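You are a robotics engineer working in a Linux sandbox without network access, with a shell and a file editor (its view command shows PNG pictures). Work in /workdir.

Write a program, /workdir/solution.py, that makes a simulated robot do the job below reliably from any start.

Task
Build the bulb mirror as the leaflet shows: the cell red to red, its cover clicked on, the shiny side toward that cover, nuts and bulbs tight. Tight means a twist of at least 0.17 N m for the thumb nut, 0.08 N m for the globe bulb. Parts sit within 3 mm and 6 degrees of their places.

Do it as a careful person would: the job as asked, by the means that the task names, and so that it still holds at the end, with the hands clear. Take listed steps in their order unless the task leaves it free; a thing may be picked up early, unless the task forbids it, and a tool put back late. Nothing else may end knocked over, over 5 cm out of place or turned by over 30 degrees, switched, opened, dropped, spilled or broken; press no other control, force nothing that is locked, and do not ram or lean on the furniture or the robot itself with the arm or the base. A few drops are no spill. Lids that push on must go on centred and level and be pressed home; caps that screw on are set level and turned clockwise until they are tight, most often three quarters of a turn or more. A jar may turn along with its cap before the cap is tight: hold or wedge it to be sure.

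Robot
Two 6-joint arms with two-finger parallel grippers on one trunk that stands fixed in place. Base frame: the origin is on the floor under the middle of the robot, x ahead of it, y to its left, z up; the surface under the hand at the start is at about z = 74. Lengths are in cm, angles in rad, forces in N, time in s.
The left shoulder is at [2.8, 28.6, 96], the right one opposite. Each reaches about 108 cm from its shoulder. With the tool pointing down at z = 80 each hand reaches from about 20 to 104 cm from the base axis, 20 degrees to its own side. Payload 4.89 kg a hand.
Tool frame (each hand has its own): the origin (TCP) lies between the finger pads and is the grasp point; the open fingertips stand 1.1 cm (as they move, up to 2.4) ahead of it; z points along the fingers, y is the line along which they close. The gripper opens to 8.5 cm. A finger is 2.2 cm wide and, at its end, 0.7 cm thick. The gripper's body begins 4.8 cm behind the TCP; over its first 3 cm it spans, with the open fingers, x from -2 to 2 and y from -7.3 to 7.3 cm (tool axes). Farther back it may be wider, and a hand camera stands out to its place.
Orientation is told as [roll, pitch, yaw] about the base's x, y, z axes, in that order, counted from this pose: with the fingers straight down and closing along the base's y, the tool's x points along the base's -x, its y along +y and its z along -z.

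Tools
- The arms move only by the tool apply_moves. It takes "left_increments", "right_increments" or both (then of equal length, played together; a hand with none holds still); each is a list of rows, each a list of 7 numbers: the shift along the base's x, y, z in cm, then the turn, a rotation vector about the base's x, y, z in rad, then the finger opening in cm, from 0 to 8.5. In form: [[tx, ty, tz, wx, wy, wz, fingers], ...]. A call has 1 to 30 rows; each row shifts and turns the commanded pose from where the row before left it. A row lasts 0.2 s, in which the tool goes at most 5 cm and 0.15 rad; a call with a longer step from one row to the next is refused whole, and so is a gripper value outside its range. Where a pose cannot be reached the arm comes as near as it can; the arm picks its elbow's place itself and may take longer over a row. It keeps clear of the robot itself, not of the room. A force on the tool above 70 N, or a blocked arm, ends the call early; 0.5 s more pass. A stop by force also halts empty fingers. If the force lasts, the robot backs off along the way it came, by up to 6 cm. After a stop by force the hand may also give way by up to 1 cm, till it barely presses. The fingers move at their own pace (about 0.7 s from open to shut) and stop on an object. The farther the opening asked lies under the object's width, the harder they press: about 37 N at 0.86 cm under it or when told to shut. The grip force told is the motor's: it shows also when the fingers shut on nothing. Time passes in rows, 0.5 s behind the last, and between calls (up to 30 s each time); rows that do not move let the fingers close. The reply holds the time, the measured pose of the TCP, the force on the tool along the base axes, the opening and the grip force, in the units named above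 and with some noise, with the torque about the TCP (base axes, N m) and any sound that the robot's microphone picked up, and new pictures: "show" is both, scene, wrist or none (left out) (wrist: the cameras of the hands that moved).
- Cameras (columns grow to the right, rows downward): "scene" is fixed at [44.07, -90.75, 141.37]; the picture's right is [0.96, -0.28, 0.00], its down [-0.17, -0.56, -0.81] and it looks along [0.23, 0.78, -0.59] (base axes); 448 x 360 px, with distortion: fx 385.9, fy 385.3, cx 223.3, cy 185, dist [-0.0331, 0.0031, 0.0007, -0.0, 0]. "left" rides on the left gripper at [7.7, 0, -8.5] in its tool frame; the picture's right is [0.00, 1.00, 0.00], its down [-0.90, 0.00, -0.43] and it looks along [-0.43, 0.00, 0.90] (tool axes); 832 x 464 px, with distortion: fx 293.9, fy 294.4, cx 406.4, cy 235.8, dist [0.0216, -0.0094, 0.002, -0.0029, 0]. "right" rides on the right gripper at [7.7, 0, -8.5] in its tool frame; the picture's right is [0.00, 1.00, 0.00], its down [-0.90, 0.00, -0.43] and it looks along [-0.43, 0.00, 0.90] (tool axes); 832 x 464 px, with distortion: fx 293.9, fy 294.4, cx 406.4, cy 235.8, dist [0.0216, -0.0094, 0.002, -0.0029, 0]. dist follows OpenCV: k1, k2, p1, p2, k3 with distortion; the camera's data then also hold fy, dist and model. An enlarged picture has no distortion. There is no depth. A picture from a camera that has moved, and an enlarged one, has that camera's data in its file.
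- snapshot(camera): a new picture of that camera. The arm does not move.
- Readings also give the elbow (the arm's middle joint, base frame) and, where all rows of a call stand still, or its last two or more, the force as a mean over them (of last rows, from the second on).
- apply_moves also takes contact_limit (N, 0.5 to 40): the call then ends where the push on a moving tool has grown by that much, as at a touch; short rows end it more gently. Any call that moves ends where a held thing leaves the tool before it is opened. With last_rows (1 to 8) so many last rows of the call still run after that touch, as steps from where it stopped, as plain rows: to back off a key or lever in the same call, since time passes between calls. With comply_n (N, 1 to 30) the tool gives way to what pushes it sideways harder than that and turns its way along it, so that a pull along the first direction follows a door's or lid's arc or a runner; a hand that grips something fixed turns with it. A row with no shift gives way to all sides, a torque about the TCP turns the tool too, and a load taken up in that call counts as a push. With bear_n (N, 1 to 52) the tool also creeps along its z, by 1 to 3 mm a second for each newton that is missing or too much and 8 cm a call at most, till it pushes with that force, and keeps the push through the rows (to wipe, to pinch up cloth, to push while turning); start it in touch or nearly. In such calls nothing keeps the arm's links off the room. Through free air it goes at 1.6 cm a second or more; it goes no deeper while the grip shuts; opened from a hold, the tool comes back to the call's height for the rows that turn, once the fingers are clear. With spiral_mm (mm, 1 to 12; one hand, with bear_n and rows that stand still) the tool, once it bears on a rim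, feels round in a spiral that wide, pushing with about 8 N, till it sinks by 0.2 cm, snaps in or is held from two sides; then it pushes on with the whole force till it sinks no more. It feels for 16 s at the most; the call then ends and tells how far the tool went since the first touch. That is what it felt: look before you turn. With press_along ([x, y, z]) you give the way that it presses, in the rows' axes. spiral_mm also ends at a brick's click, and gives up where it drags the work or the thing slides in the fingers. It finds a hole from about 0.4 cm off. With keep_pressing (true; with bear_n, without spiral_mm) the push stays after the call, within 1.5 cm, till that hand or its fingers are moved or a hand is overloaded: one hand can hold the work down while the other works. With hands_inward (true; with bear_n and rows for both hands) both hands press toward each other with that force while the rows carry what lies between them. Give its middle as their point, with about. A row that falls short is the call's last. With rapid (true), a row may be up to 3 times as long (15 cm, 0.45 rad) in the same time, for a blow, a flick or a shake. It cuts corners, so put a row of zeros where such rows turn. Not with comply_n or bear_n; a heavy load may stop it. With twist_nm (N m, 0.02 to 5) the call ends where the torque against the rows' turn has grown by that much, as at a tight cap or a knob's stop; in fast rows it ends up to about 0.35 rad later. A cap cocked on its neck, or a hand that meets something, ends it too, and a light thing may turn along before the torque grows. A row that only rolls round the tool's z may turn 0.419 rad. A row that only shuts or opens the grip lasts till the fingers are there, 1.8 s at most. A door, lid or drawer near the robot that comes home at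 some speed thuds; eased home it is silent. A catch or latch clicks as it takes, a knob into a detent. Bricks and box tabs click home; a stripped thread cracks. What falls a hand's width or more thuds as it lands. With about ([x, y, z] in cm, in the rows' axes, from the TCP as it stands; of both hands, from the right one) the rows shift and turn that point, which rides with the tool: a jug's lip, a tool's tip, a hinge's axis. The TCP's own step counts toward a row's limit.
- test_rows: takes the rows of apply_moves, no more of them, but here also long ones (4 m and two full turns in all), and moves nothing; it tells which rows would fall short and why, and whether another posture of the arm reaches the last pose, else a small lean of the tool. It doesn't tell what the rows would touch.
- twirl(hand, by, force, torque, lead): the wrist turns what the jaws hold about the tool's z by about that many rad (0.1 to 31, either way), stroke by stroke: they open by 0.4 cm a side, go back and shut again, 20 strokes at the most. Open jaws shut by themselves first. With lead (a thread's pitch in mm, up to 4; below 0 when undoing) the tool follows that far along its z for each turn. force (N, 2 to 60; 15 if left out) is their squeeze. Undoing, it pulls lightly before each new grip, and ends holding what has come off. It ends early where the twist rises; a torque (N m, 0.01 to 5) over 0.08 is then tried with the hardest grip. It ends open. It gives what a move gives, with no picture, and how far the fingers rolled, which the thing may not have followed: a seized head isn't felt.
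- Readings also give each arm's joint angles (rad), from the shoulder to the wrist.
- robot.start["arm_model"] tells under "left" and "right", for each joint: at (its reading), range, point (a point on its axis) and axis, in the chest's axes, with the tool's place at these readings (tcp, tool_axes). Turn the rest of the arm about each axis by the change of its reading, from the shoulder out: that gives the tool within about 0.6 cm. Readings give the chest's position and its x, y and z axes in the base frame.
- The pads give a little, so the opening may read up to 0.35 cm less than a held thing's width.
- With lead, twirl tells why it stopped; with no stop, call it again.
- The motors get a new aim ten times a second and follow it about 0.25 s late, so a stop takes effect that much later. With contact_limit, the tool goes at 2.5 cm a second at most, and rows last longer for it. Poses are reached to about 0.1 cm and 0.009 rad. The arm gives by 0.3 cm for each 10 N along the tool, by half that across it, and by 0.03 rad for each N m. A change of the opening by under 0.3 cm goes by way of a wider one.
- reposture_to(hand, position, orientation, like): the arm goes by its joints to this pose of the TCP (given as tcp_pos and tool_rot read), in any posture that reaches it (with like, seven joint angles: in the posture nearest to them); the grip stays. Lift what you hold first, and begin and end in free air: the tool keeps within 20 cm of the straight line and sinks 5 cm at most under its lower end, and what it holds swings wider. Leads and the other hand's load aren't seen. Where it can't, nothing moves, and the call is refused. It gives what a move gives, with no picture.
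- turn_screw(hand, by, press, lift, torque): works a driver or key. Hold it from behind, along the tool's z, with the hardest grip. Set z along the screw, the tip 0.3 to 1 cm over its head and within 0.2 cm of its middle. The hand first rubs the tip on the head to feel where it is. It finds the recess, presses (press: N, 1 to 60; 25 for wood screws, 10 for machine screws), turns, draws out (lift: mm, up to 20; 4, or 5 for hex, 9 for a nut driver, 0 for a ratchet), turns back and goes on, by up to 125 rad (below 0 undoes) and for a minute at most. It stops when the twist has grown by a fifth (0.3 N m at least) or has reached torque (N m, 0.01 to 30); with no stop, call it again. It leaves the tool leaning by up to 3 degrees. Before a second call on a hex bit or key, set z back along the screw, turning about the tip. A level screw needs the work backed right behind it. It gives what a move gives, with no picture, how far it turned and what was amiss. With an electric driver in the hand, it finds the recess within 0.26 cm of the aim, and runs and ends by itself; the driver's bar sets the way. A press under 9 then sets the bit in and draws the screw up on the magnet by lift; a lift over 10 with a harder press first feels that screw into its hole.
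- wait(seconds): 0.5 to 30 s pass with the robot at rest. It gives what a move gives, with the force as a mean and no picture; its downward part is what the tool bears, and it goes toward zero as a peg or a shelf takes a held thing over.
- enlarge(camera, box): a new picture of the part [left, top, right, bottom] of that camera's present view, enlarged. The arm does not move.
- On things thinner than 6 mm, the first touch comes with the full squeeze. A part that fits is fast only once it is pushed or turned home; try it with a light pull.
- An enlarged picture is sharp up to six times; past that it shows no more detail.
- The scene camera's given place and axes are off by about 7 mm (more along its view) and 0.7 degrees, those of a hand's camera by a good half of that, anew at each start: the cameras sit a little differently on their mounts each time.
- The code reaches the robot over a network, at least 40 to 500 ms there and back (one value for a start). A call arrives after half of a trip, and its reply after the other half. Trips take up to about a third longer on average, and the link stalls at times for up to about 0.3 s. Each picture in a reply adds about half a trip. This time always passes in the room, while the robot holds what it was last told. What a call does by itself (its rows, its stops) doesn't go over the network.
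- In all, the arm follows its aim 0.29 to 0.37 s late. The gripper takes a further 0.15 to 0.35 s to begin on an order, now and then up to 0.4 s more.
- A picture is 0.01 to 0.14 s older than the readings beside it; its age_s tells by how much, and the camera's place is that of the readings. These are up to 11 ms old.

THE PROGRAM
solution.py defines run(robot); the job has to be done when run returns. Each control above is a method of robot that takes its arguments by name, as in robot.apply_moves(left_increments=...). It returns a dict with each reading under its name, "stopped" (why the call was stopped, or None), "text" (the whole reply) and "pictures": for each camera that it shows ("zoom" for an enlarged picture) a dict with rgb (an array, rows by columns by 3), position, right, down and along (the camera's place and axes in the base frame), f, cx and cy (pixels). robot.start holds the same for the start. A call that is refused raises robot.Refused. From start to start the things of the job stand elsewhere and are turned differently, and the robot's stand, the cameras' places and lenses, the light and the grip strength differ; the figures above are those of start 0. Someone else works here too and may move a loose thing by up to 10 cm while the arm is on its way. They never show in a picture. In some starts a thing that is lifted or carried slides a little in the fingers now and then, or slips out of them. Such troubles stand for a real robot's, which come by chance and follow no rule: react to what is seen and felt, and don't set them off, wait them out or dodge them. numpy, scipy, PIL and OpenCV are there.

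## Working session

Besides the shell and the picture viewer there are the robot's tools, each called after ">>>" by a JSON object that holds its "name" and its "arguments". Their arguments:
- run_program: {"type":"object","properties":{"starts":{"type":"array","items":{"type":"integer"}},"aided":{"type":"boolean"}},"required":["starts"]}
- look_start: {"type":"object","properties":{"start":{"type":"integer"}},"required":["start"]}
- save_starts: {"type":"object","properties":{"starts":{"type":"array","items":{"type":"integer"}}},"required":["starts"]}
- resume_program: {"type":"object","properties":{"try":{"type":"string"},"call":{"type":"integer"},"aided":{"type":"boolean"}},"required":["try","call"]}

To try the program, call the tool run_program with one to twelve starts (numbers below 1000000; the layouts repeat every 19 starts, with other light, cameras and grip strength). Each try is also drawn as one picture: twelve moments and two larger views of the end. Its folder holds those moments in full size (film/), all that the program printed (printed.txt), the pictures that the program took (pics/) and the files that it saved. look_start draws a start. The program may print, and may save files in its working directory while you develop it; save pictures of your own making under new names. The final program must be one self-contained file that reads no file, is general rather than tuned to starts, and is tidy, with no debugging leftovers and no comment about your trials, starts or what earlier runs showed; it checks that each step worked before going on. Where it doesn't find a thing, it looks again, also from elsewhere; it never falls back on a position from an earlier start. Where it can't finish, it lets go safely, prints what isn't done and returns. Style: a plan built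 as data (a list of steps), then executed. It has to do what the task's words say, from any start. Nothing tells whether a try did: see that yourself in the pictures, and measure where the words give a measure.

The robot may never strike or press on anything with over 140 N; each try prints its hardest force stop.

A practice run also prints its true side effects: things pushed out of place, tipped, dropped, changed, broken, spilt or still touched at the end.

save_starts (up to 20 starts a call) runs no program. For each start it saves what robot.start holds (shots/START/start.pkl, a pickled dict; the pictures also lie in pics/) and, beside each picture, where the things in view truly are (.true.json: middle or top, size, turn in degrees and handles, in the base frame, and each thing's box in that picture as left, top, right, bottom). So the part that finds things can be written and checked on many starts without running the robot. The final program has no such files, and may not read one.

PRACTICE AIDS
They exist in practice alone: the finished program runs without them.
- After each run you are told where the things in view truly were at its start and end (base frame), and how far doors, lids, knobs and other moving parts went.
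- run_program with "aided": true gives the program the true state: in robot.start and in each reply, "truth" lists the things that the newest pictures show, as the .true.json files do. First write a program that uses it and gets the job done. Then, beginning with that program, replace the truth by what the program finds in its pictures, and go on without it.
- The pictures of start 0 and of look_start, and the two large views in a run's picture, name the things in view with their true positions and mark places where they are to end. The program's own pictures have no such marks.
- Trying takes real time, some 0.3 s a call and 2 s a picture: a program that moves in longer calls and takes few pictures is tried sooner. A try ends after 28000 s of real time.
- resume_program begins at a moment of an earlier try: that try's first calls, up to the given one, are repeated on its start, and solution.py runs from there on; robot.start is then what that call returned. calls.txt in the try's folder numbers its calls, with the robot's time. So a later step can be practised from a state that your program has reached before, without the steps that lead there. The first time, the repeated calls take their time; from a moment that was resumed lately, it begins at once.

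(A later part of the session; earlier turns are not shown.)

```bash
cd /workdir; cat src/h_builder.py
```

```text
# ---------------------------------------------------------------- the work
HOVER = 17.2  # height over the table at which a part's underside clears the rods and sockets
SURVEY_HEIGHT = 112.0
CLEAR_OF_TRUNK = 23.0
FOOT_SLID = np.array([0.3, 0.3, 0.02, 0.001, 0.001, 0.03])
IN_FINGERS = np.array([0.3, 0.04, 0.3, 0.004, 0.1, 0.004])
GLOBE_IN_FINGERS = np.array([0.3, 0.04, 0.3, 0.1, 0.1, 0.1])
SEATED = np.array([0.04, 0.04, 0.3, 0.01, 0.01, 0.02])
ON_THREAD = np.array([0.1, 0.1, 0.4, 0.05, 0.05, 0.05])
# Where to feel for the way in, in the foot's frame, after each look.
NUDGES = [np.vstack([NONE, radius * circle(4) @ rot(turn * EZ)]) for radius, turn in ((0.13, np.pi / 4), (0.16, 0), (0.26, np.pi / 4), (0.3, 0))]


class Builder:
    def __init__(self, robot):
        self.link, self.scene = Link(robot), Scene()
        self.hands = self.link.hands
        self.missing = {}  # how many parts of each kind are still to go in
        self.fallen = set()  # the kinds of which a part has slipped out of the fingers
        self.surveys = 0

    # ------------------------------------------------------------ getting about
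    def obstacles(self, hand, with_other=True):
        solids = self.scene.obstacles([hand.load])
        return solids + Solids(hand.other.bulk(), margin=1.5) if with_other else solids

    def way(self, hand, goal):
        """A route that passes over all loose things, since these may have been moved."""
        points = np.vstack([hand_skin(8.5)[0]] + ([carry(hand.held, hand.load.kind.model.skin(1.0))] if hand.load else []))
        below = max(-(points @ pose[2, :3]).min() for pose in (hand.aim, goal))
        lowest = self.scene.skyline([hand.load]) + below + 2 if self.scene.built else SURVEY_HEIGHT
        return route(hand, goal, self.obstacles(hand), lowest)

    def follow(self, hand, poses):
        stopped = hand.play(poses)
        self.check_load(hand)
        if stopped:
            raise Trouble(f"the {hand.side} arm was stopped on its way")
        hand.settle(poses[-1])

    def travel(self, hand, goal):
        """Takes a hand to a pose through free air. The other hand makes way if it must."""
        poses = self.way(hand, goal)
        if poses is None and not hand.other.load:
            self.park(hand.other)
            poses = self.way(hand, goal)
        if poses is None:
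            raise NoWay(f"there is no free way for the {hand.side} hand")
        self.follow(hand, poses)

    def leave(self, hand):
        """Takes a hand out to its own side. Tells whether there was a way."""
        goal = frame((48, np.sign(hand.arm.points[0, 1]) * 42, SURVEY_HEIGHT - 4), DOWN)
        poses = self.way(hand, hand.arm.rolled(goal[None], np.clip(hand.arm.roll(hand.aim[None]), -2.5, 2.5))[0])
        if poses is not None:
            self.follow(hand, poses)
        return poses is not None

    def park(self, hand):
        if not (self.leave(hand) or self.leave(hand.other) and self.leave(hand)):
            raise Trouble(f"the {hand.side} hand has no way out")

    def make_way(self, hand, poses):
        """Sends the other hand off if it is near any of these poses of a hand."""
        other = Solids(hand.other.bulk(), margin=1.3)
        if min(hand_room(other, poses, 8.5).min(), hand.arm_room(other, poses).min()) < 2.4:
            self.park(hand.other)

    def check_load(self, hand):
        if hand.load and not hand.pinches(hand.hold.width):
            part, hand.load = hand.load, None
            self.scene.loose.remove(part)
            self.fallen.add(part.kind)
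            raise Trouble(f"the {part.kind.name} is not in the fingers any more")

    @property
    def holder(self):
        return next((hand for hand in self.hands if hand.load), None)

    def nearest_hand(self, thing):
        return min(self.hands, key=lambda hand: abs(thing.pose[1, 3] - hand.arm.points[0, 1]))

    # ------------------------------------------------------------ looking
    def vantage(self, hand, points, subjects, known=(), elevations=(20, 38, 55), sweep=()):
        """Takes a hand's camera to where it has the points in view and adds most to the known views of the subjects.

        These are (things, spread) pairs. It keeps clear of the other hand at the poses of its sweep; with none, that
        hand can be sent off."""
        if hand.width < 8:
            hand.grip(8.5)
        robot, obstacles = hand.other.bulk(), self.scene.obstacles()
        for pose in sweep:
            obstacles += Solids(hand.other.bulk(pose), margin=2.0)
        for choice in (elevations, (8, 30, 46, 65)):
            poses = np.stack([viewpoints(points, choice, stretch) for stretch in (1.0, 1.35, 0.75, 1.7)], 1)
            poses = np.vstack([poses, [[hand.aim] * 4]]).reshape(-1, 4, 4)
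            room = np.minimum(hand_room(obstacles, poses, 8.5), hand.arm_room(obstacles, poses))
            free = ((room > 2.0) & (poses[:, 0, 3] > CLEAR_OF_TRUNK)).reshape(-1, 4)
            poses = poses[(4 * np.arange(len(free)) + free.argmax(1))[free.any(1)]]
            if len(poses) < (4 if choice is elevations else 1):
                continue
            views, rolls = [hand.view_from(pose, robot=robot) for pose in poses], hand.arm.roll(np.vstack([poses, hand.aim[None]]))
            framed = np.array([view.frames(view.project(points)).mean() > 0.6 for view in views], bool)
            merit = -0.02 * norm(poses[:, :3, 3] - hand.aim[:3, 3]) - 0.3 * np.abs(rolls[:-1] - rolls[-1])
            merit -= [3 * sum(norm(view.eye - old.eye) < 4 for old in known) for view in views]
            for things, spread in subjects:
                others = self.scene.solids(things)
                before = np.eye(6) + sum(knowledge(view, things, others, spread) for view in known)
                merit += [np.linalg.slogdet(before + knowledge(view, things, others, spread))[1] for view in views]
            for pose in poses[framed][np.argsort(-merit[framed])[:6]]:
                if sum(gap(pose, hand.aim)) < 0.01:
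                    return
                if not len(sweep) or self.way(hand, pose) is not None:
                    return self.travel(hand, pose)
        raise Trouble(f"the {hand.side} camera has no place to look from")

    def overview(self):
        """Pictures of the whole table from above, from other places each time."""
        left, right = self.hands
        shift, heading = ((0, 0), (5, 35), (-5, -35), (9, 70), (0, -70))[self.surveys % 5]
        self.surveys += 1
        views = []
        for hand, x, y in ((left, 46, 44), (right, 46, -10), (left, 72, 44), (right, 72, -10),
                           (right, 72, -44), (left, 72, 10), (right, 46, -44), (left, 46, 10)):
            if hand.load:
                continue
            if hand.width < 8:
                hand.grip(8.5)
            axes = (turned(EZ, heading * np.sign(y)) @ turned(EY, 5))[:3, :3] @ DOWN
            try:
                self.travel(hand, frame((x + shift, y, SURVEY_HEIGHT), axes))
                views.append(hand.glance())
            except Trouble as trouble:
                print(f"One view is left out: {trouble}.")
        return views

    def first_look(self):
        """Finds the table, the furniture, the foot and the parts, and calibrates both cameras on the foot."""
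        scene = self.scene = Scene()
        views = self.overview()
        for hand in self.hands:
            own = [view for view in views if view.camera is hand.camera]
            if not own:
                raise Trouble(f"there is no picture from the {hand.side} camera")
            hand.camera.correction = np.eye(4)
            hand.camera.balance(own)
        scene.find_table(views)
        atlas = scene.chart(views)
        scene.find_furniture(atlas)
        if not scene.find_foot(atlas):
            raise Trouble("the foot is not to be seen")
        calibrate(scene.foot, views, scene.solids(scene.built), (1, 0.7, 0.5, 0.3, 0.2))
        self.find_parts(scene.chart(views))
        close = [view for hand in self.hands for view in self.views_around_foot(hand)]
        others = scene.solids(scene.built)
        calibrate(scene.foot, close, others, (0.7, 0.5, 0.3, 0.2, 0.12, 0.08, 0.08))
        for view in close:
            matched, shown = edge_tally([scene.foot], [view], others)
            if matched < 0.55 * shown:
                raise Trouble("the pictures of the foot do not agree with each other")
        for thing in scene.furniture + scene.loose:
            self.refine(thing, views, LOOSE * 0.5 if thing.kind.holds else ON_TABLE, 0.5)

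    def views_around_foot(self, hand):
        """Close pictures of the foot, with the wrist rolled and leaning in ways that show how the camera sits."""
        points, views = self.scene.foot.skin(), []
        wanted = [(20, -2.3), (48, -1.0), (20, 0.0), (48, 1.0), (20, 2.3)]
        for elevation, roll in wanted[::1 if hand.arm.roll(hand.aim[None])[0] < 0 else -1]:
            poses, obstacles = viewpoints(points, [elevation, 0.75 * elevation]), self.scene.obstacles()
            free = np.minimum(hand_room(obstacles, poses, 8.5), hand.arm_room(obstacles, poses)) > 2.3
            misfit = np.abs(hand.arm.roll(poses) - roll) + 0.5 * (np.arange(len(poses)) >= len(poses) / 2) + 99 * ~free
            self.travel(hand, poses[misfit.argmin()])
            views += hand.look(points)
        return views

    def find_parts(self, atlas):
        """Finds anew all the parts that are neither built in nor in a hand."""
        scene = self.scene
        scene.loose = [hand.load for hand in self.hands if hand.load]
        for anyhow, kind in product((False, True), (COVER, PANEL, POST, BAR, CELL, BULB, NUT)):
            count = self.missing.get(kind, 0) - sum(part.kind is kind for part in scene.loose)
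            if count > 0:
                scene.find_parts(kind, atlas, count, anyhow)
        for view in atlas.views:
            view.forget()

    def survey(self):
        atlas = self.scene.chart(self.overview())
        self.scene.find_furniture(atlas)
        if not self.scene.find_foot(atlas):
            raise Trouble("the foot is not to be seen")
        self.find_parts(atlas)

    def follow_foot(self, views):
        """Measures the foot anew by all that is built on it, as it slides easily. Tells whether it is about where it was."""
        scene = self.scene
        result = fit(scene.built, views, scene.solids(scene.built), scene.foot.pose, FOOT_SLID, 0.3, 5)
        if result.edges < 0.6:
            return False
        level = result.change @ scene.foot.pose
        level = frame((*level[:2, 3], TABLE), rot(np.arctan2(level[1, 0], level[0, 0]) * EZ))
        change = level @ inverse(scene.foot.pose)
        for thing in scene.built:
            thing.pose = change @ thing.pose
        return True

    def check_foot(self, views):
        """Follows the foot; if it has been moved, looks for it again, and gives up the present move."""
        if not self.follow_foot(views):
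            for hand in self.hands:
                self.park(hand)
            self.survey()
            raise Trouble("the foot was not where it had been")

    def refine(self, thing, views, spread=LOOSE * 0.5, reach=0.3):
        result = max((fit([thing], views, self.scene.solids([thing]), frame(thing.middle), spread, *effort)
                      for effort in ((reach, 3), (0.12, 1))), key=lambda found: found.score)
        if result.good:
            thing.pose = result.change @ thing.pose
        return result.good

    def inspect(self, part):
        """Looks closely at a loose part, from further sides till it is clear how it lies. Tells whether it is still there."""
        hand, kind, others = self.nearest_hand(part), part.kind, self.scene.solids([part])
        fallen, views = bool(kind in (COVER, NUT, BULB) and (kind in self.fallen or part.pose[2, 2] < 0.9)), []
        for look, (reach, clear) in enumerate(((0.4, 0.8), (0.6, 0.74), (0.5, 0.5))):
            self.vantage(hand, part.skin(), [([part], LOOSE)], views or part.views[-1:], (38, 55))
            views += hand.look(part.skin())
            result, pose = best_reading(kind, part.pose, views, others, LOOSE * 0.5, reach, 6, fallen or look == 2)
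            if result.colour < 0.2 or result.edges > clear and look >= fallen:
                break
        if not result.good:
            return False
        stayed = norm(Thing(kind, pose).middle - part.middle) < 0.5
        part.pose = pose
        self.refine(part, part.views * int(stayed) + views)
        part.views = views
        return True

    def choose_part(self, step):
        """The loose part for a step, closely seen where it lies now."""
        seat = self.seats(step)[0][:3, 3]
        for _ in range(5):
            parts = [part for part in self.scene.loose if part.kind is step.kind]
            if parts:
                part = min(parts, key=lambda part: (part.awkward, norm(part.pose[:3, 3] - seat)))
                if part.awkward < 2 and self.inspect(part):
                    return part
                print(f"The {step.kind.name} is looked for anew.")
            self.survey()
        raise Trouble(f"no loose {step.kind.name} is to be seen")

    # ------------------------------------------------------------ picking
    def take_hold(self, part, grasp):
        """Closes a hand on a part, after a last look at it from just above."""
        hand, above = grasp.hand, backed_off(grasp.tool, [6.0])[0]
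        self.scene.tried.append((hand, part.pose @ grasp.tool))
        part.awkward += 1
        self.make_way(hand, part.pose @ np.stack([above, grasp.tool]))
        hand.opening = grasp.opening
        self.travel(hand, part.pose @ above)
        views, before, earlier, part.views = hand.look(part.skin()), part.pose, part.views, []
        seen = self.refine(part, earlier + views)
        matched, shown = edge_tally([part], views, self.scene.solids([part]))
        if not seen or offset(part.kind, part.pose, before)[0] > 0.5 or matched < 0.4 * shown:
            raise Trouble(f"the {part.kind.name} is not where it was")
        tool = part.pose @ grasp.tool
        hand.slide(backed_off(tool, [4.5])[0])
        if hand.slide(tool, 0.5, contact_limit=6) and gap(hand.pose, tool)[0] > 0.25:
            hand.slide(backed_off(hand.aim, [5.0])[0])
            raise Trouble(f"the fingers met something on the way to the {part.kind.name}")
        hand.pinch(grasp.hold.width, part.kind.force)
        if not hand.pinches(grasp.hold.width):
            hand.grip(grasp.opening)
            hand.slide(backed_off(hand.aim, [6.0])[0])
            raise Trouble(f"the fingers did not close on the {part.kind.name} as they should")
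        hand.load, hand.hold, hand.source = part, grasp.hold, part.pose
        hand.held = shifted(inverse(grasp.tool), carry(inverse(hand.pose), tool[:3, 3]) * [1, 0, 1])

    def lift(self, hand):
        """Lifts a part straight up, out of what it lies in or sits on."""
        part = hand.load
< truncated lines 283-396 >
...3):
            turn = target[:3, :3] @ hand.load.pose[:3, :3].T
            turn = turn if attempt == 0 and norm(rotvec(turn)) > 0.006 else np.eye(3)
            place = target[:3, 3] - turn @ hand.pose[:3, :3] @ hand.held[:3, 3]
            if attempt and norm(place[:2] - hand.aim[:2, 3]) < 0.05 and abs(place[2] - hand.aim[2, 3]) < 0.15:
                return
            hand.slide(frame(place, turn @ hand.aim[:3, :3]), 1.0)
            self.check_load(hand)

    def lower(self, hand, depth, force, step=0.2):
        """Lowers a hand till it is stopped, by depth cm at most. Tells how far the part went."""
        before = hand.pose[2, 3]
        hand.slide(shifted(hand.aim, -depth * EZ), step, contact_limit=force)
        self.check_load(hand)
        return before - hand.pose[2, 3]

    def carry_over(self, hand, targets, rise):
        """Carries a held part to 2 cm more than rise above the target that suits its hold. Tells which; None if it cannot."""
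        choice = self.best_target(hand, targets, rise)
        if choice is None:
            return None
        self.make_way(hand, shifted(targets[choice], np.outer((0, rise), EZ)) @ inverse(hand.held))
        try:
            self.travel(hand, shifted(targets[choice], (rise + 2) * EZ) @ inverse(hand.held))
        except NoWay:
            return None
        return choice

    def set_down(self, hand, wanted=()):
        """Stands a held part on the table: at a wanted pose, on any bare spot, or else where it came from."""
        part = hand.load
        for targets in filter(None, (wanted, *self.table_places(part), [hand.source])):
            choice = self.carry_over(hand, targets, 2.0)
            if choice is not None:
                try:
                    self.measure_load(hand, 4)
                    self.align(hand, shifted(targets[choice], 3.0 * EZ))
                except Trouble:
                    if not hand.load:
                        raise
                self.lower(hand, 1.8, 4, 0.5)
                self.lower(hand, 2.5, 2.5, 0.12)
                return self.release(hand)
        raise Trouble(f"the {part.kind.name} cannot be set down as it is held")

    def insert(self, hand, step):
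        """Carries a part over its seat, measures it there, and lowers it in by feel."""
        part, kind, rise = hand.load, step.kind, self.rise_over(step)
        choice = self.carry_over(hand, self.seats(step), rise)
        if choice is None:
            self.set_down(hand)
            raise Trouble(f"the {kind.name} could not go in as it was held")

        def above(height):
            return shifted(self.seats(step)[choice], height * EZ)

        for attempt, nudges in enumerate(NUDGES):
            for _ in range(3):
                self.measure_load(hand, rise + 2, step)
                distance, angle = gap(part.pose, above(rise + 1.5))
                if distance < 1.5 and angle < 0.1:
                    break
                self.travel(hand, above(rise + 2) @ inverse(hand.held))
            if attempt:
                self.leave(hand.other)
            self.link.sounds = ""
            self.align(hand, above(rise + 0.4))
            if self.feel_in(hand, above(0), nudges @ self.scene.foot.pose[:3, :3].T) and self.press_home(hand, above(0)):
                return self.release(hand)
            short = part.pose[2, 3] - above(0)[2, 3]
            print(f"The {kind.name} stopped {short:.1f} cm short of its seat.")
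            hand.slide(shifted(hand.aim, (rise + 2 - short) * EZ), 0.8)
            self.check_load(hand)
        self.set_down(hand)
        raise Trouble(f"the {kind.name} does not go in")

    def feel_in(self, hand, seat, nudges):
        """Lowers a part to its mate and taps about there, till it sinks in. Tells whether it did."""
        part = hand.load
        mouth, depth = shifted(seat, part.kind.entry * EZ), min(0.6, part.kind.entry)
        free = part.pose[2, 3] - mouth[2, 3] - 0.8
        if free > 1 and self.lower(hand, free, 5, 0.5) < free - 0.5:
            return False
        for nudge in nudges:
            self.align(hand, shifted(mouth, nudge + 0.4 * EZ))
            self.lower(hand, 0.4 + depth, 5, 0.15)
            if part.pose[2, 3] < mouth[2, 3] - 0.55 * depth:
                return True
            hand.slide(shifted(hand.aim, 0.35 * EZ), 0.4)
        return False

    def press_home(self, hand, seat):
        """Lowers a part the rest of its way, and past its catch. Tells whether it got there."""
        part = hand.load
        for force in (5, 8, 12, 12):
            left = part.pose[2, 3] - seat[2, 3]
            if left < 1.2 or self.lower(hand, left - 0.6, force, 0.5) > left - 0.9:
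                self.lower(hand, part.pose[2, 3] - seat[2, 3] + 0.5, force, 0.12)
            left = part.pose[2, 3] - seat[2, 3]
            if part.kind.clicks:
                if left < 0.3 and (self.link.sounds or force > 10 and left < 0.15):
                    return True
            elif left < 0.2 or left < 0.35 and force > 5:
                return True
            sideways = hand.read("force") * [1, 1, 0]
            hand.slide(shifted(hand.aim, 0.2 * EZ + 0.1 * unit(sideways) * (norm(sideways) > 2)), 0.2)
        return False

    def push_down(self, step, part):
        """Straightens a part that is nearly in its seat and presses it down, unless its thread has already taken it."""
        seat = min(self.seats(step), key=lambda seat: gap(part.pose, seat)[1])
        height = part.pose[2, 3] - seat[2, 3]
        if step.kind.thread and height < -0.2:
            return self.nearest_hand(part)
        grasp = plan_grasp(self.scene, self.hands, part, part.pose, [seat], 0.5)
        if not grasp:
            raise Trouble(f"the fingers cannot get at the {part.kind.name}")
        self.take_hold(part, grasp)
        grasp.hand.slide(shifted(seat, height * EZ) @ grasp.tool, 0.2)
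        self.lower(grasp.hand, height + 0.6, 5 if step.kind.thread else 12, 0.1)
        self.release(grasp.hand)
        return grasp.hand

    def misfit(self, step, part):
        """How far a part is from its seat, or from anywhere along its thread: in cm and rad."""
        seat, thread = self.scene.foot.pose @ step.seat, step.kind.thread
        height = np.clip(part.pose[2, 3] - seat[2, 3], 0, thread.start) if thread else 0
        return offset(step.kind, part.pose, shifted(seat, height * EZ))

    def measure_seated(self, hand, step, part):
        """Measures a part at its seat with both cameras. Tells whether it is to be seen there."""
        scene, views = self.scene, []
        points, spread = np.vstack([part.skin(), scene.around(step)]), ON_THREAD if step.kind.thread else SEATED
        seat = min(self.seats(step), key=lambda seat: gap(part.pose, seat)[1])
        on_foot = inverse(scene.foot.pose) @ frame((*seat[:2, 3], part.pose[2, 3]), seat[:3, :3])
        for watcher in (hand, hand.other, hand.other):
            part.pose = scene.foot.pose @ on_foot
            if views:
                self.vantage(watcher, points, [([part], spread), (scene.built, FOOT_SLID)], views, sweep=[watcher.other.aim])
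            views += watcher.look(points)
            if watcher is not hand and self.follow_foot(views):
                part.pose = scene.foot.pose @ on_foot
                result = fit([part], views, scene.solids([part]), frame(part.middle), spread, 0.3, 6)
                if result.good or result.edges > 0.85:
                    part.pose, part.views = result.change @ part.pose, views
                    return True
        return False

    def put_in(self, step):
        """Brings a part to its seat, or onto its thread, and sees that it is there. Returns the hand and the part."""
        kind = step.kind
        for _ in range(5):
            hand, slack = self.holder, 1.5 if kind.thread else 1
            part = hand.load if hand else self.choose_part(step)
            distance, angle = self.misfit(step, part)
            if not hand and distance < 1.0 and angle < 0.35:
                hand, slack = self.push_down(step, part), slack + 0.2
            elif hand or self.fetch(step, part):
                hand = self.holder
                self.insert(hand, step)
            else:
                continue
            if self.measure_seated(hand, step, part):
                distance, angle = self.misfit(step, part)
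                if distance < 0.25 * slack and angle < 0.08 * slack:
                    return hand, part
                print(f"The {kind.name} is {distance:.2f} cm and {np.degrees(angle):.0f} degrees off its seat.")
        raise Trouble(f"the {kind.name} does not stay in its seat")

    # ------------------------------------------------------------ screwing
    def screw_poses(self, hand, part, rolls):
        """The tool's poses, from straight above, on a part that stands on its thread."""
        hold = part.kind.holds[0]
        point = part.pose[:3, 3] + (hold.point[2] + tip_reach(hold.width) - hold.depths[0]) * EZ
        return hand.arm.rolled(np.stack([frame(point, DOWN)] * len(rolls)), np.array(rolls))

    def roll(self, hand, angle, rate, pitch=0.0, **options):
        """Rolls the wrist clockwise, following a thread. Tells how far it got and whether it was stopped."""
        before, count = hand.arm.roll(hand.pose[None])[0], int(abs(angle) / rate) + 1
        angles = np.r_[np.arange(1, count + 1) / count, 1][:, None] * angle * EZ
        stopped = hand.play(hand.aim @ frame(angles * pitch / (2 * np.pi), rot(angles)), **options)
        return hand.arm.roll(hand.pose[None])[0] - before, stopped

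    def regrip(self, hand, step, part, force):
        """Opens the fingers, rolls back, looks where the foot is now, and closes them on the part again."""
        scene, width = self.scene, step.kind.holds[0].width
        hand.grip(width + 0.8)
        self.roll(hand, -ROLL_LIMIT - hand.arm.roll(hand.aim[None])[0], 0.41)
        self.check_foot(hand.look(scene.around(step)))
        part.pose = frame((*carry(scene.foot.pose, step.seat[:3, 3])[:2], part.pose[2, 3]))
        goal = self.screw_poses(hand, part, [-ROLL_LIMIT])[0]
        if hand.slide(goal, 0.5, contact_limit=5) and gap(hand.pose, goal)[0] > 0.3:
            raise Trouble(f"the fingers met something beside the {step.kind.name}")
        if gap(hand.aim, goal)[0] > 0.05:
            hand.slide(goal)
        hand.pinch(width, force)
        if abs(hand.width - width) > 0.6:
            raise Trouble(f"the fingers did not close on the {step.kind.name} as they should")

    def screw(self, hand, step, part):
        """Turns a part down its thread and tightens it, then sees that it is in its seat."""
        width, obstacles = step.kind.holds[0].width, self.scene.obstacles()
        rolls = np.linspace(-ROLL_LIMIT, ROLL_LIMIT, 12)
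        hand = max((hand, hand.other), key=lambda hand: min(1, hand.arm_room(obstacles, self.screw_poses(hand, part, rolls)).min()))
        spin = self.screw_poses(hand, part, rolls)
        self.make_way(hand, np.vstack([spin, shifted(spin, 5 * EZ)]))
        hand.opening = width + 0.8
        self.travel(hand, shifted(spin[0], 4 * EZ))
        try:
            self.run_down(hand, step, part)
            self.tighten(hand, step, part)
        finally:
            if hand.pose[2, 3] < spin[0, 2, 3] + 2:
                hand.grip(width + 0.8)
                hand.slide(backed_off(hand.aim, [5.0])[0], 1.0)
        if not self.measure_seated(hand, step, part):
            raise Trouble(f"the {step.kind.name} is not to be seen in its seat")
        distance, _ = offset(step.kind, part.pose, self.scene.foot.pose @ step.seat)
        if distance > 0.25:
            raise Trouble(f"the {step.kind.name} is {distance:.2f} cm off its seat")

    def run_down(self, hand, step, part):
        """Turns a part stroke by stroke, with a light grip, till its twist begins to rise."""
        thread, seat = step.kind.thread, TABLE + step.seat[2, 3]
        for _ in range(int(thread.start / thread.pitch) + 5):
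            self.regrip(hand, step, part, 8)
            near = part.pose[2, 3] < seat + thread.pitch + 0.1
            angle, stopped = self.roll(hand, 2 * ROLL_LIMIT, 0.2 if near else 0.41, thread.pitch, twist_nm=0.055)
            part.pose[2, 3] = max(seat, part.pose[2, 3] - angle * thread.pitch / (2 * np.pi))
            if stopped and (part.pose[2, 3] < seat + thread.pitch + 0.15 or angle < 1):
                return

    def tighten(self, hand, step, part):
        """Turns in small steps till the twist is ample; or safely enough, if the grip gives way before."""
        for margin in (1.3, 1.15, 1.15, 1.15):
            self.regrip(hand, step, part, step.kind.force)
            wanted, angle, twists = margin * step.kind.thread.tight + 0.01, 0, [0.0] * 3
            while angle < 3:
                turn = 0.1 if twists[-1] < wanted - 0.14 else 0.05
                angle += turn
                hand.play([hand.aim @ frame(axes=rot(turn * EZ))])
                twists.append(hand.read("moment")[2])
                if np.mean(twists[-4:]) > wanted:
                    return
        raise Trouble(f"the {step.kind.name} does not get tight")

    # ------------------------------------------------------------ the whole job
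    def persist(self, name, action, tries=8):
        for _ in range(tries):
            try:
                return action()
            except Trouble as trouble:
                print(f"At {name}: {trouble}.")
        raise Trouble(f"{name} did not succeed")

    def prepare(self, plan):
        for step in plan:
            self.missing[step.kind] = self.missing.get(step.kind, 0) + 1
        self.persist("the first look", self.first_look)

    def mount(self, step):
        hand, part = self.put_in(step)
        if step.kind.thread:
            self.screw(hand, step, part)
        part.pose, part.views = self.scene.foot.pose @ step.seat, []
        self.scene.loose.remove(part)
        self.scene.built.append(part)
        self.missing[step.kind] -= 1

    def perform(self, step):
        self.persist(step.name, lambda: self.mount(step))

    def withdraw(self):
        """Sets down what is still held, and takes both hands clear of the work."""
        for hand in sorted(self.hands, key=lambda hand: not hand.load):
            for _ in range(3):
                try:
                    if hand.load:
                        self.set_down(hand)
                    self.park(hand)
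                    break
                except Trouble as trouble:
                    print(f"At clearing the {hand.side} hand: {trouble}.")


def run(robot):
    builder, pending = Builder(robot), list(PLAN)
    try:
        builder.prepare(PLAN)
        for step in PLAN:
            builder.perform(step)
            pending.remove(step)
            print(f"Done: {step.name}.")
    except Trouble as trouble:
        print(f"Stopped: {trouble}. Not done: {'; '.join(step.name for step in pending)}.")
    builder.withdraw()
```

```bash
cd /workdir; cat src/g_planning.py; cat dev/t_flip.py
```

```text
# ---------------------------------------------------------------- planning
SIDESTEPS = np.vstack([NONE, 4 * circle(8), 10 * circle(8), 20 * circle(8)])


def route(hand, goal, obstacles, lowest=0.0):
    """Poses, one to a row, that take a hand and its load to a goal clear of the obstacles; None if there are none.

    It tries the straight way and ways up, over and down: first with ample room and not under the lowest height, then
    slower ones with less. The wrist rolls within its range."""
    start, arm = hand.aim, hand.arm
    load = carry(hand.held, hand.load.kind.model.skin(1.0)) if hand.load else None
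    slack = min(0, arm.solve(start[None])[1][0] - 0.03)

    def room(poses):
        least = np.minimum(hand_room(obstacles, poses, hand.width), hand.arm_room(obstacles, poses, slack))
        return least if load is None else np.minimum(least, obstacles.distance(carry(poses, load)).min(1))

    def leg(a, b, step):
        rolls = arm.roll(np.stack([a, b]))
        swing = np.cross(a[:3, 2], b[:3, 2])
        end = frame(b[:3, 3], rot(unit(swing) * angle_between(a[:3, 2], b[:3, 2])) @ a[:3, :3])
        distance, angle = gap(a, end)
        count = int(max(distance / step, (angle + abs(rolls[1] - rolls[0])) / 0.13)) + 1
        while True:
            poses = arm.rolled(between(a, end, count), np.linspace(*rolls, count + 1)[1:])
            if norm(rotvec(poses @ inverse(np.vstack([a[None], poses[:-1]])))).max() < 0.145 or count > 120:
                return poses
            count += 1 + count // 8

    def passable(corners, clearance):
        poses = np.vstack([leg(a, b, 1.5) for a, b in zip(corners, corners[1:])])
        needed = np.minimum.reduce([np.full(len(poses), clearance)] + [
            least - 0.15 * (2.2 / clearance) + 0.14 * clearance * norm(poses[:, :2, 3] - end[:2, 3])
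            for least, end in zip(ends, (start, goal))])
        return (room(poses) > needed).all()

    def way_up(end, height, clearance, sidesteps):
        """The corners of a way from an end up to a height: straight, or with a step aside, which may set the tool upright."""
        height = max(height, end[2, 3])
        upright = rot(unit(np.cross(end[:3, 2], -EZ)) * lean(end)) @ end[:3, :3]
        ways = [[end, frame((*end[:2, 3], height), end[:3, :3])]] + [
            [end, shifted(end, aside + EZ), frame((*(end[:3, 3] + aside)[:2], height), axes)]
            for aside in sidesteps for axes in (upright, end[:3, :3])[:1 + (lean(end) > 0.1)]]
        return next((way for way in ways if passable(way, clearance)), None)

    ends = room(np.stack([start, goal]))
    if ends[1] < 0:
        return None
    bottom, top = sorted((start[2, 3], goal[2, 3]))
    direct = [bottom] * bool(norm(goal[:2, 3] - start[:2, 3]) < 6)
    heights = [*direct, *np.arange(max(bottom, lowest), top, 4), *(max(top, lowest) + np.array([0, 1.5, 3, 6, 10, 15, 20]))]
    for clearance, height, sidesteps in [*product([2.2], heights, [()]), *product([1.0], [*heights[:-3], bottom], [()]),
                                         *product([1.0], max(top, lowest) + np.array([1, 8, 16]), [SIDESTEPS]),
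                                         *product([1.0], top + np.arange(0, 9, 2), [()])]:
        up = way_up(start, height, clearance, sidesteps)
        down = up and way_up(goal, height, clearance, sidesteps)
        if down and passable([up[-1], down[-1]], clearance):
            corners, pace = up + down[::-1], clearance * (1.4 if hand.load else 2.0)
            legs = [np.vstack([leg(a, b, pace), b[None]]) for a, b in zip(corners, corners[1:]) if sum(gap(a, b)) > 0.01]
            return np.vstack(legs + [goal[None]])
    return None


def viewpoints(points, elevations, stretch=1.0):
    """Tool poses from which a hand's camera has the points in the upper middle of its picture."""
    middle = (points.min(0) + points.max(0)) / 2
    distance, poses = stretch * np.clip(2.2 * norm(points - middle).max(), 24, 42), []
    for elevation, heading in product(elevations, range(0, 360, 20)):
        sight = (turned(EZ, heading) @ turned(EY, -elevation))[:3, :3] @ -EZ
        axes = (turned(EZ, heading) @ turned(EY, 19 - elevation))[:3, :3] @ DOWN
        poses.append(frame(middle - distance * sight - axes @ (7.7, 0, -8.5), axes))
    return np.array(poses)


def knowledge(view, things, others, spread):
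    """How much a view would tell about the things' pose, as an information matrix in units of its spread."""
    points, _, out, outer = visible_edges(view, things, others)
    edges = Edges(points, out, outer, np.zeros(len(points)), outer, 0.04)
    slopes = edges.slopes(frame(things[0].middle)) * spread
    return edges.weight * slopes.T @ slopes


@lru_cache(maxsize=None)
def pinches(kind, hold):
    """The tool's poses on a part, in the part's frame, that keep the open hand clear of it; and what each costs."""
    poses, costs = [], []
    flips = (1,) if kind.alike is ANY_SPIN else (1, -1)
    for (rank, depth), aside, flip, angle in product(enumerate(hold.depths), {hold.aside, -hold.aside}, flips, range(0, 360, 10)):
        across = flip * np.eye(3)[hold.across]
        ahead = turned(across, angle)[:3, :3] @ -EZ
        poses.append(frame(hold.point, np.c_[np.cross(across, ahead), across, ahead]) @ frame((aside, 0, depth - tip_reach(hold.width))))
        costs.append(hold.cost + 0.25 * rank)
    poses = np.array(poses)
    clear = hand_room(Solids([(kind.model, UPRIGHT)]), backed_off(poses, (0, 2, 4)), min(8.5, hold.width + 0.7)).min(1) > 0.1
    return poses[clear], np.array(costs)[clear]


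def placing_room(hand, obstacles, tools, width, rise):
    """How much room a hand has to come down from rise cm above each pose, to open there, and to draw back."""
    descent = shifted(tools[:, None], np.linspace(0, rise, 6)[:, None] ** 2 / rise * EZ)
    return np.minimum.reduce([hand_room(obstacles, descent, width).min(1),
                              hand_room(obstacles, backed_off(tools, (0, 1.5, 3.5, 6)), min(8.5, width + 0.8)).min(1),
                              hand.arm_room(obstacles, backed_off(tools, (0, 6))).min(1),
                              hand.arm_room(obstacles, shifted(tools, (rise + 2.4) * EZ))])


@dataclass
class Grasp:
    cost: float
    hand: Hand
    hold: Hold
    opening: float
    tool: np.ndarray  # in the part's frame, as the part lies
    target: np.ndarray  # the part's pose at which it is let go


def plan_grasp(scene, hands, part, source, targets, rise):
    """The best way to pick a part up from a pose so that it can be lowered, from rise cm above, to one of the target poses."""
    kind, obstacles, plans = part.kind, scene.obstacles([part]), []
    for hold in kind.holds:
        if plans and min(plan.cost for plan in plans) < hold.cost + 0.2:
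            break
        tools, costs = pinches(kind, hold)
        tools, costs = (np.array(kind.alike)[:, None] @ tools).reshape(-1, 4, 4), np.tile(costs, len(kind.alike))
        steep = lean(source @ tools) < 1.08
        tools, costs = tools[steep], (costs + lean(source @ tools))[steep]
        if not len(tools):
            continue
        picks = source @ tools
        costs += np.abs(picks[:, 2, 1])
        for _, pose in scene.tried:
            costs += 0.4 * ((norm(picks[:, :3, 3] - pose[:3, 3]) < 0.6) & (norm(rotvec(picks @ inverse(pose))) < 0.3))
        openings, least = np.zeros(len(tools)), hand_room(obstacles, picks, hold.width)
        for extra, penalty in ((1.5, 0), (0.7, 0.3)):
            untried, opening = np.flatnonzero((openings == 0) & (least > 0.1)), min(8.5, hold.width + extra)
            if len(untried):
                room = hand_room(obstacles, backed_off(picks[untried], (0, 0.9, 2.5, 4.5, 7)), opening)
                openings[untried] = opening * (room.min(1) > 0.12)
                costs[untried] += (penalty + 0.6 * np.maximum(0, 1 - room[:, 1:].min(1))) * (room.min(1) > 0.12)
        tools, costs, openings = tools[openings > 0], costs[openings > 0], openings[openings > 0]
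        for hand in hands if len(tools) else ():
            picks = source @ tools
            reachable = np.minimum(hand.arm_room(obstacles, backed_off(picks, (0, 6.5))).min(1),
                                   hand.arm_room(obstacles, shifted(picks, 12 * EZ))) > 0.5
            side = 0.012 * abs(source[1, 3] - hand.arm.points[0, 1])
            side += 0.3 * sum(who is hand and norm(pose[:3, 3] - picks[:, :3, 3]).min() < 1 for who, pose in scene.tried)
            places = np.array(targets)[:, None] @ tools
            total = costs + side + 0.03 * np.abs(hand.arm.roll(picks)) + 1.5 * lean(places)
            total[(lean(places) > 0.9) | ~reachable] = np.inf
            order = np.argsort(total, axis=None)[:min(720, np.isfinite(total).sum())]
            for first in range(0, len(order), 60):
                target, tool = np.unravel_index(order[first:first + 60], total.shape)
                ends = places[target, tool]
                room = placing_room(hand, obstacles, ends, hold.width, rise)
                cost = total[target, tool] + 0.5 * np.maximum(0, 1 - room) + 0.03 * np.abs(hand.arm.roll(ends))
                plans += [Grasp(cost[k], hand, hold, openings[tool[k]], tools[tool[k]], targets[target[k]])
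                          for k in np.flatnonzero(room > 0.1)]
                if (room > 0.1).any():
                    break
    return min(plans, key=lambda plan: plan.cost, default=None)


from t_vant import *
import time
Rb.start=pickle.load(open('/workdir/shots/63/start.pkl','rb'))
b,part=builder('019_start63',130,[frame((48,42,108),DOWN),frame((48,-42,108),DOWN)],[8.5,8.5]); step=PLAN[7]
for k in range(4):
    t0=time.time(); g=b.grasp_for_seat(step,part,part.pose); d=bool(g); g=g or b.detour(step,part)
    print(part.pose[:3,3],part.pose[:3,2],'direct',d,g and (g.hand.side,g.cost,g.hold,g.opening,lean(part.pose@g.tool),lean(g.target@g.tool),g.target[:3,3],g.target[:3,2]),time.time()-t0)
    if d or not g: break
    part.pose=g.target
```

```bash
cd /workdir; sed -n 280,400p src/h_builder.py
```

```text
    def lift(self, hand):
        """Lifts a part straight up, out of what it lies in or sits on."""
        part = hand.load
        others, skin = self.scene.solids([part]), part.skin()
        rise = next((rise for rise in np.arange(3, 18, 1.5) if others.distance(skin + rise * EZ).min() > 1.0), 18)
        stuck = hand.slide(shifted(hand.aim, 1.5 * EZ), 0.4, contact_limit=15)
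        self.check_load(hand)
        if stuck:
            self.release(hand)
            raise Trouble(f"the {part.kind.name} is stuck")
        hand.slide(shifted(hand.aim, (rise - 1.5) * EZ), 1.5)
        self.check_load(hand)

    def release(self, hand):
        hand.let_go(hand.hold.width + 0.8)
        hand.slide(backed_off(hand.aim, [1.5])[0], 0.5)
        hand.slide(backed_off(hand.aim, [4.5])[0])

    def seats(self, step):
        """Where a part may be let go: in its seat, or at the start of its thread."""
        pose = shifted(self.scene.foot.pose @ step.seat, step.kind.thread.start * EZ if step.kind.thread else 0)
        return [pose @ turn for turn in step.kind.alike]

    def rise_over(self, step):
        return TABLE + HOVER - Thing(step.kind, self.seats(step)[0]).skin()[:, 2].min()

    def grasp_for_seat(self, step, part, source):
        return plan_grasp(self.scene, self.hands, part, source, self.seats(step), self.rise_over(step) + 1.5)

    def detour(self, step, part):
        """The best grasp that takes a part to a bare spot; its cost includes that of going on from there."""
        grasps = []
        for rank, targets in enumerate(self.table_places(part)):
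            for _ in range(4):
                grasp = targets and plan_grasp(self.scene, self.hands, part, part.pose, targets, 3.0)
                if not grasp:
                    break
                onward = self.grasp_for_seat(step, part, grasp.target)
                grasp.cost += onward.cost + 1 if onward else 20 + rank
                grasps.append(grasp)
                targets = [target for target in targets if not onward and offset(part.kind, target, grasp.target)[1] > 0.5]
            if any(grasp.cost < 2.5 for grasp in grasps):
                break
        return min(grasps, key=lambda grasp: grasp.cost, default=None)

    def fetch(self, step, part):
        """Picks a part up in a way that suits its seat. Tells whether it could; if not, it moves it to a better place."""
        grasp = direct = self.grasp_for_seat(step, part, part.pose)
        if not direct or direct.cost > 2.5:
            grasp = min(filter(None, (direct, self.detour(step, part))), key=lambda grasp: grasp.cost, default=None)
        if not grasp:
            part.awkward += 1
            raise Trouble(f"the fingers cannot get at the {part.kind.name}")
        self.take_hold(part, grasp)
        self.lift(grasp.hand)
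        if grasp is not direct:
            print(f"The {step.kind.name} cannot go in as it lies; it is set down elsewhere first.")
            self.set_down(grasp.hand, [grasp.target])
            part.awkward = 0
        return grasp is direct

    # ------------------------------------------------------------ putting
    def table_places(self, part):
        """For each way in which a part can lie, and each bare spot, its poses there."""
        spots = self.scene.free_spots(part, [hand.arm.points[0] for hand in self.hands])
        for rest, spot in product(part.kind.rests, spots):
            spins = part.kind.alike if abs(rest[2, 2]) < 0.99 or part.kind.alike is not ANY_SPIN else [UPRIGHT]
            yield [frame(spot) @ turn @ lying(part.kind, rest, TABLE) @ spin for turn in ANY_SPIN for spin in spins]

    def best_target(self, hand, targets, rise):
        """Which of the targets suits the way in which the hand holds its part."""
        tools = np.array(targets) @ inverse(hand.held)
        room = placing_room(hand, self.obstacles(hand, False), tools, hand.hold.width, rise)
        turn = np.abs(hand.arm.roll(tools) - hand.arm.roll(hand.aim[None]))
        cost = np.where((room > -0.1) & (lean(tools) < 1.05), lean(tools) + 0.1 * turn + np.maximum(0, 1.5 - room), np.inf)
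        return int(cost.argmin()) if np.isfinite(cost).any() else None

    def find_load(self, hand, views):
        """Fits a held part to the views: where it was taken, or else slid down between the fingers."""
        part, others, best = hand.load, self.scene.solids([hand.load]), Fit(UPRIGHT)
        spread = GLOBE_IN_FINGERS if part.kind is BULB else IN_FINGERS
        for slip, reach, tries in [(0, 0.14, 1)] + [(slip, 0.4, 5) for slip in (0, 0.6, 1.2, 1.8, 2.4)]:
            slid = frame(-slip * EZ)
            pivot = slid @ frame(carry(part.pose, hand.hold.point), hand.pose[:3, :3])
            result = fit(moved([part], slid), views, others, pivot, spread, reach, tries)
            if result.edges > best.edges + 0.02:
                best, best.change = result, result.change @ slid
            if best.edges > (0.8 if tries > 1 else 0.88):
                break
        return best

    def measure_load(self, hand, depth, step=None):
        """Measures with both cameras how a part sits in the fingers, and where its seat is, depth cm under it."""
        part, watcher, scene, known = hand.load, hand.other, self.scene, []
        subjects = [([part], LOOSE)] + [(scene.built, FOOT_SLID)] * bool(step)
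        for least in (0.75, 0.7, 0.6, 0.6):
            points, before = np.vstack([part.skin(), scene.around(step)]) if step else part.skin(), part.middle
            views = hand.look(part.skin())
            self.vantage(watcher, points, subjects, views + known, sweep=shifted(hand.aim, np.linspace(0, -depth, 3)[:, None] * EZ))
            views += watcher.look(part.skin())
            hand.rest(1)
            self.check_load(hand)
            result = self.find_load(hand, views)
            if result.edges > 0.55:
                part.pose = result.change @ part.pose
                hand.held = inverse(hand.pose) @ part.pose
            if result.edges < least:
                known += views
            elif norm(part.middle - before) < 0.5:
                if step:
                    self.check_foot(watcher.look(scene.around(step)) + hand.look(scene.around(step)))
                return
        raise Trouble(f"it is not clear how the {part.kind.name} sits in the fingers")

    def align(self, hand, target):
        """Brings a held part as exactly to a pose as the arm allows: turned once, then only shifted."""
        for attempt in range(3):
            turn = target[:3, :3] @ hand.load.pose[:3, :3].T
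            turn = turn if attempt == 0 and norm(rotvec(turn)) > 0.006 else np.eye(3)
            place = target[:3, 3] - turn @ hand.pose[:3, :3] @ hand.held[:3, 3]
            if attempt and norm(place[:2] - hand.aim[:2, 3]) < 0.05 and abs(place[2] - hand.aim[2, 3]) < 0.15:
```

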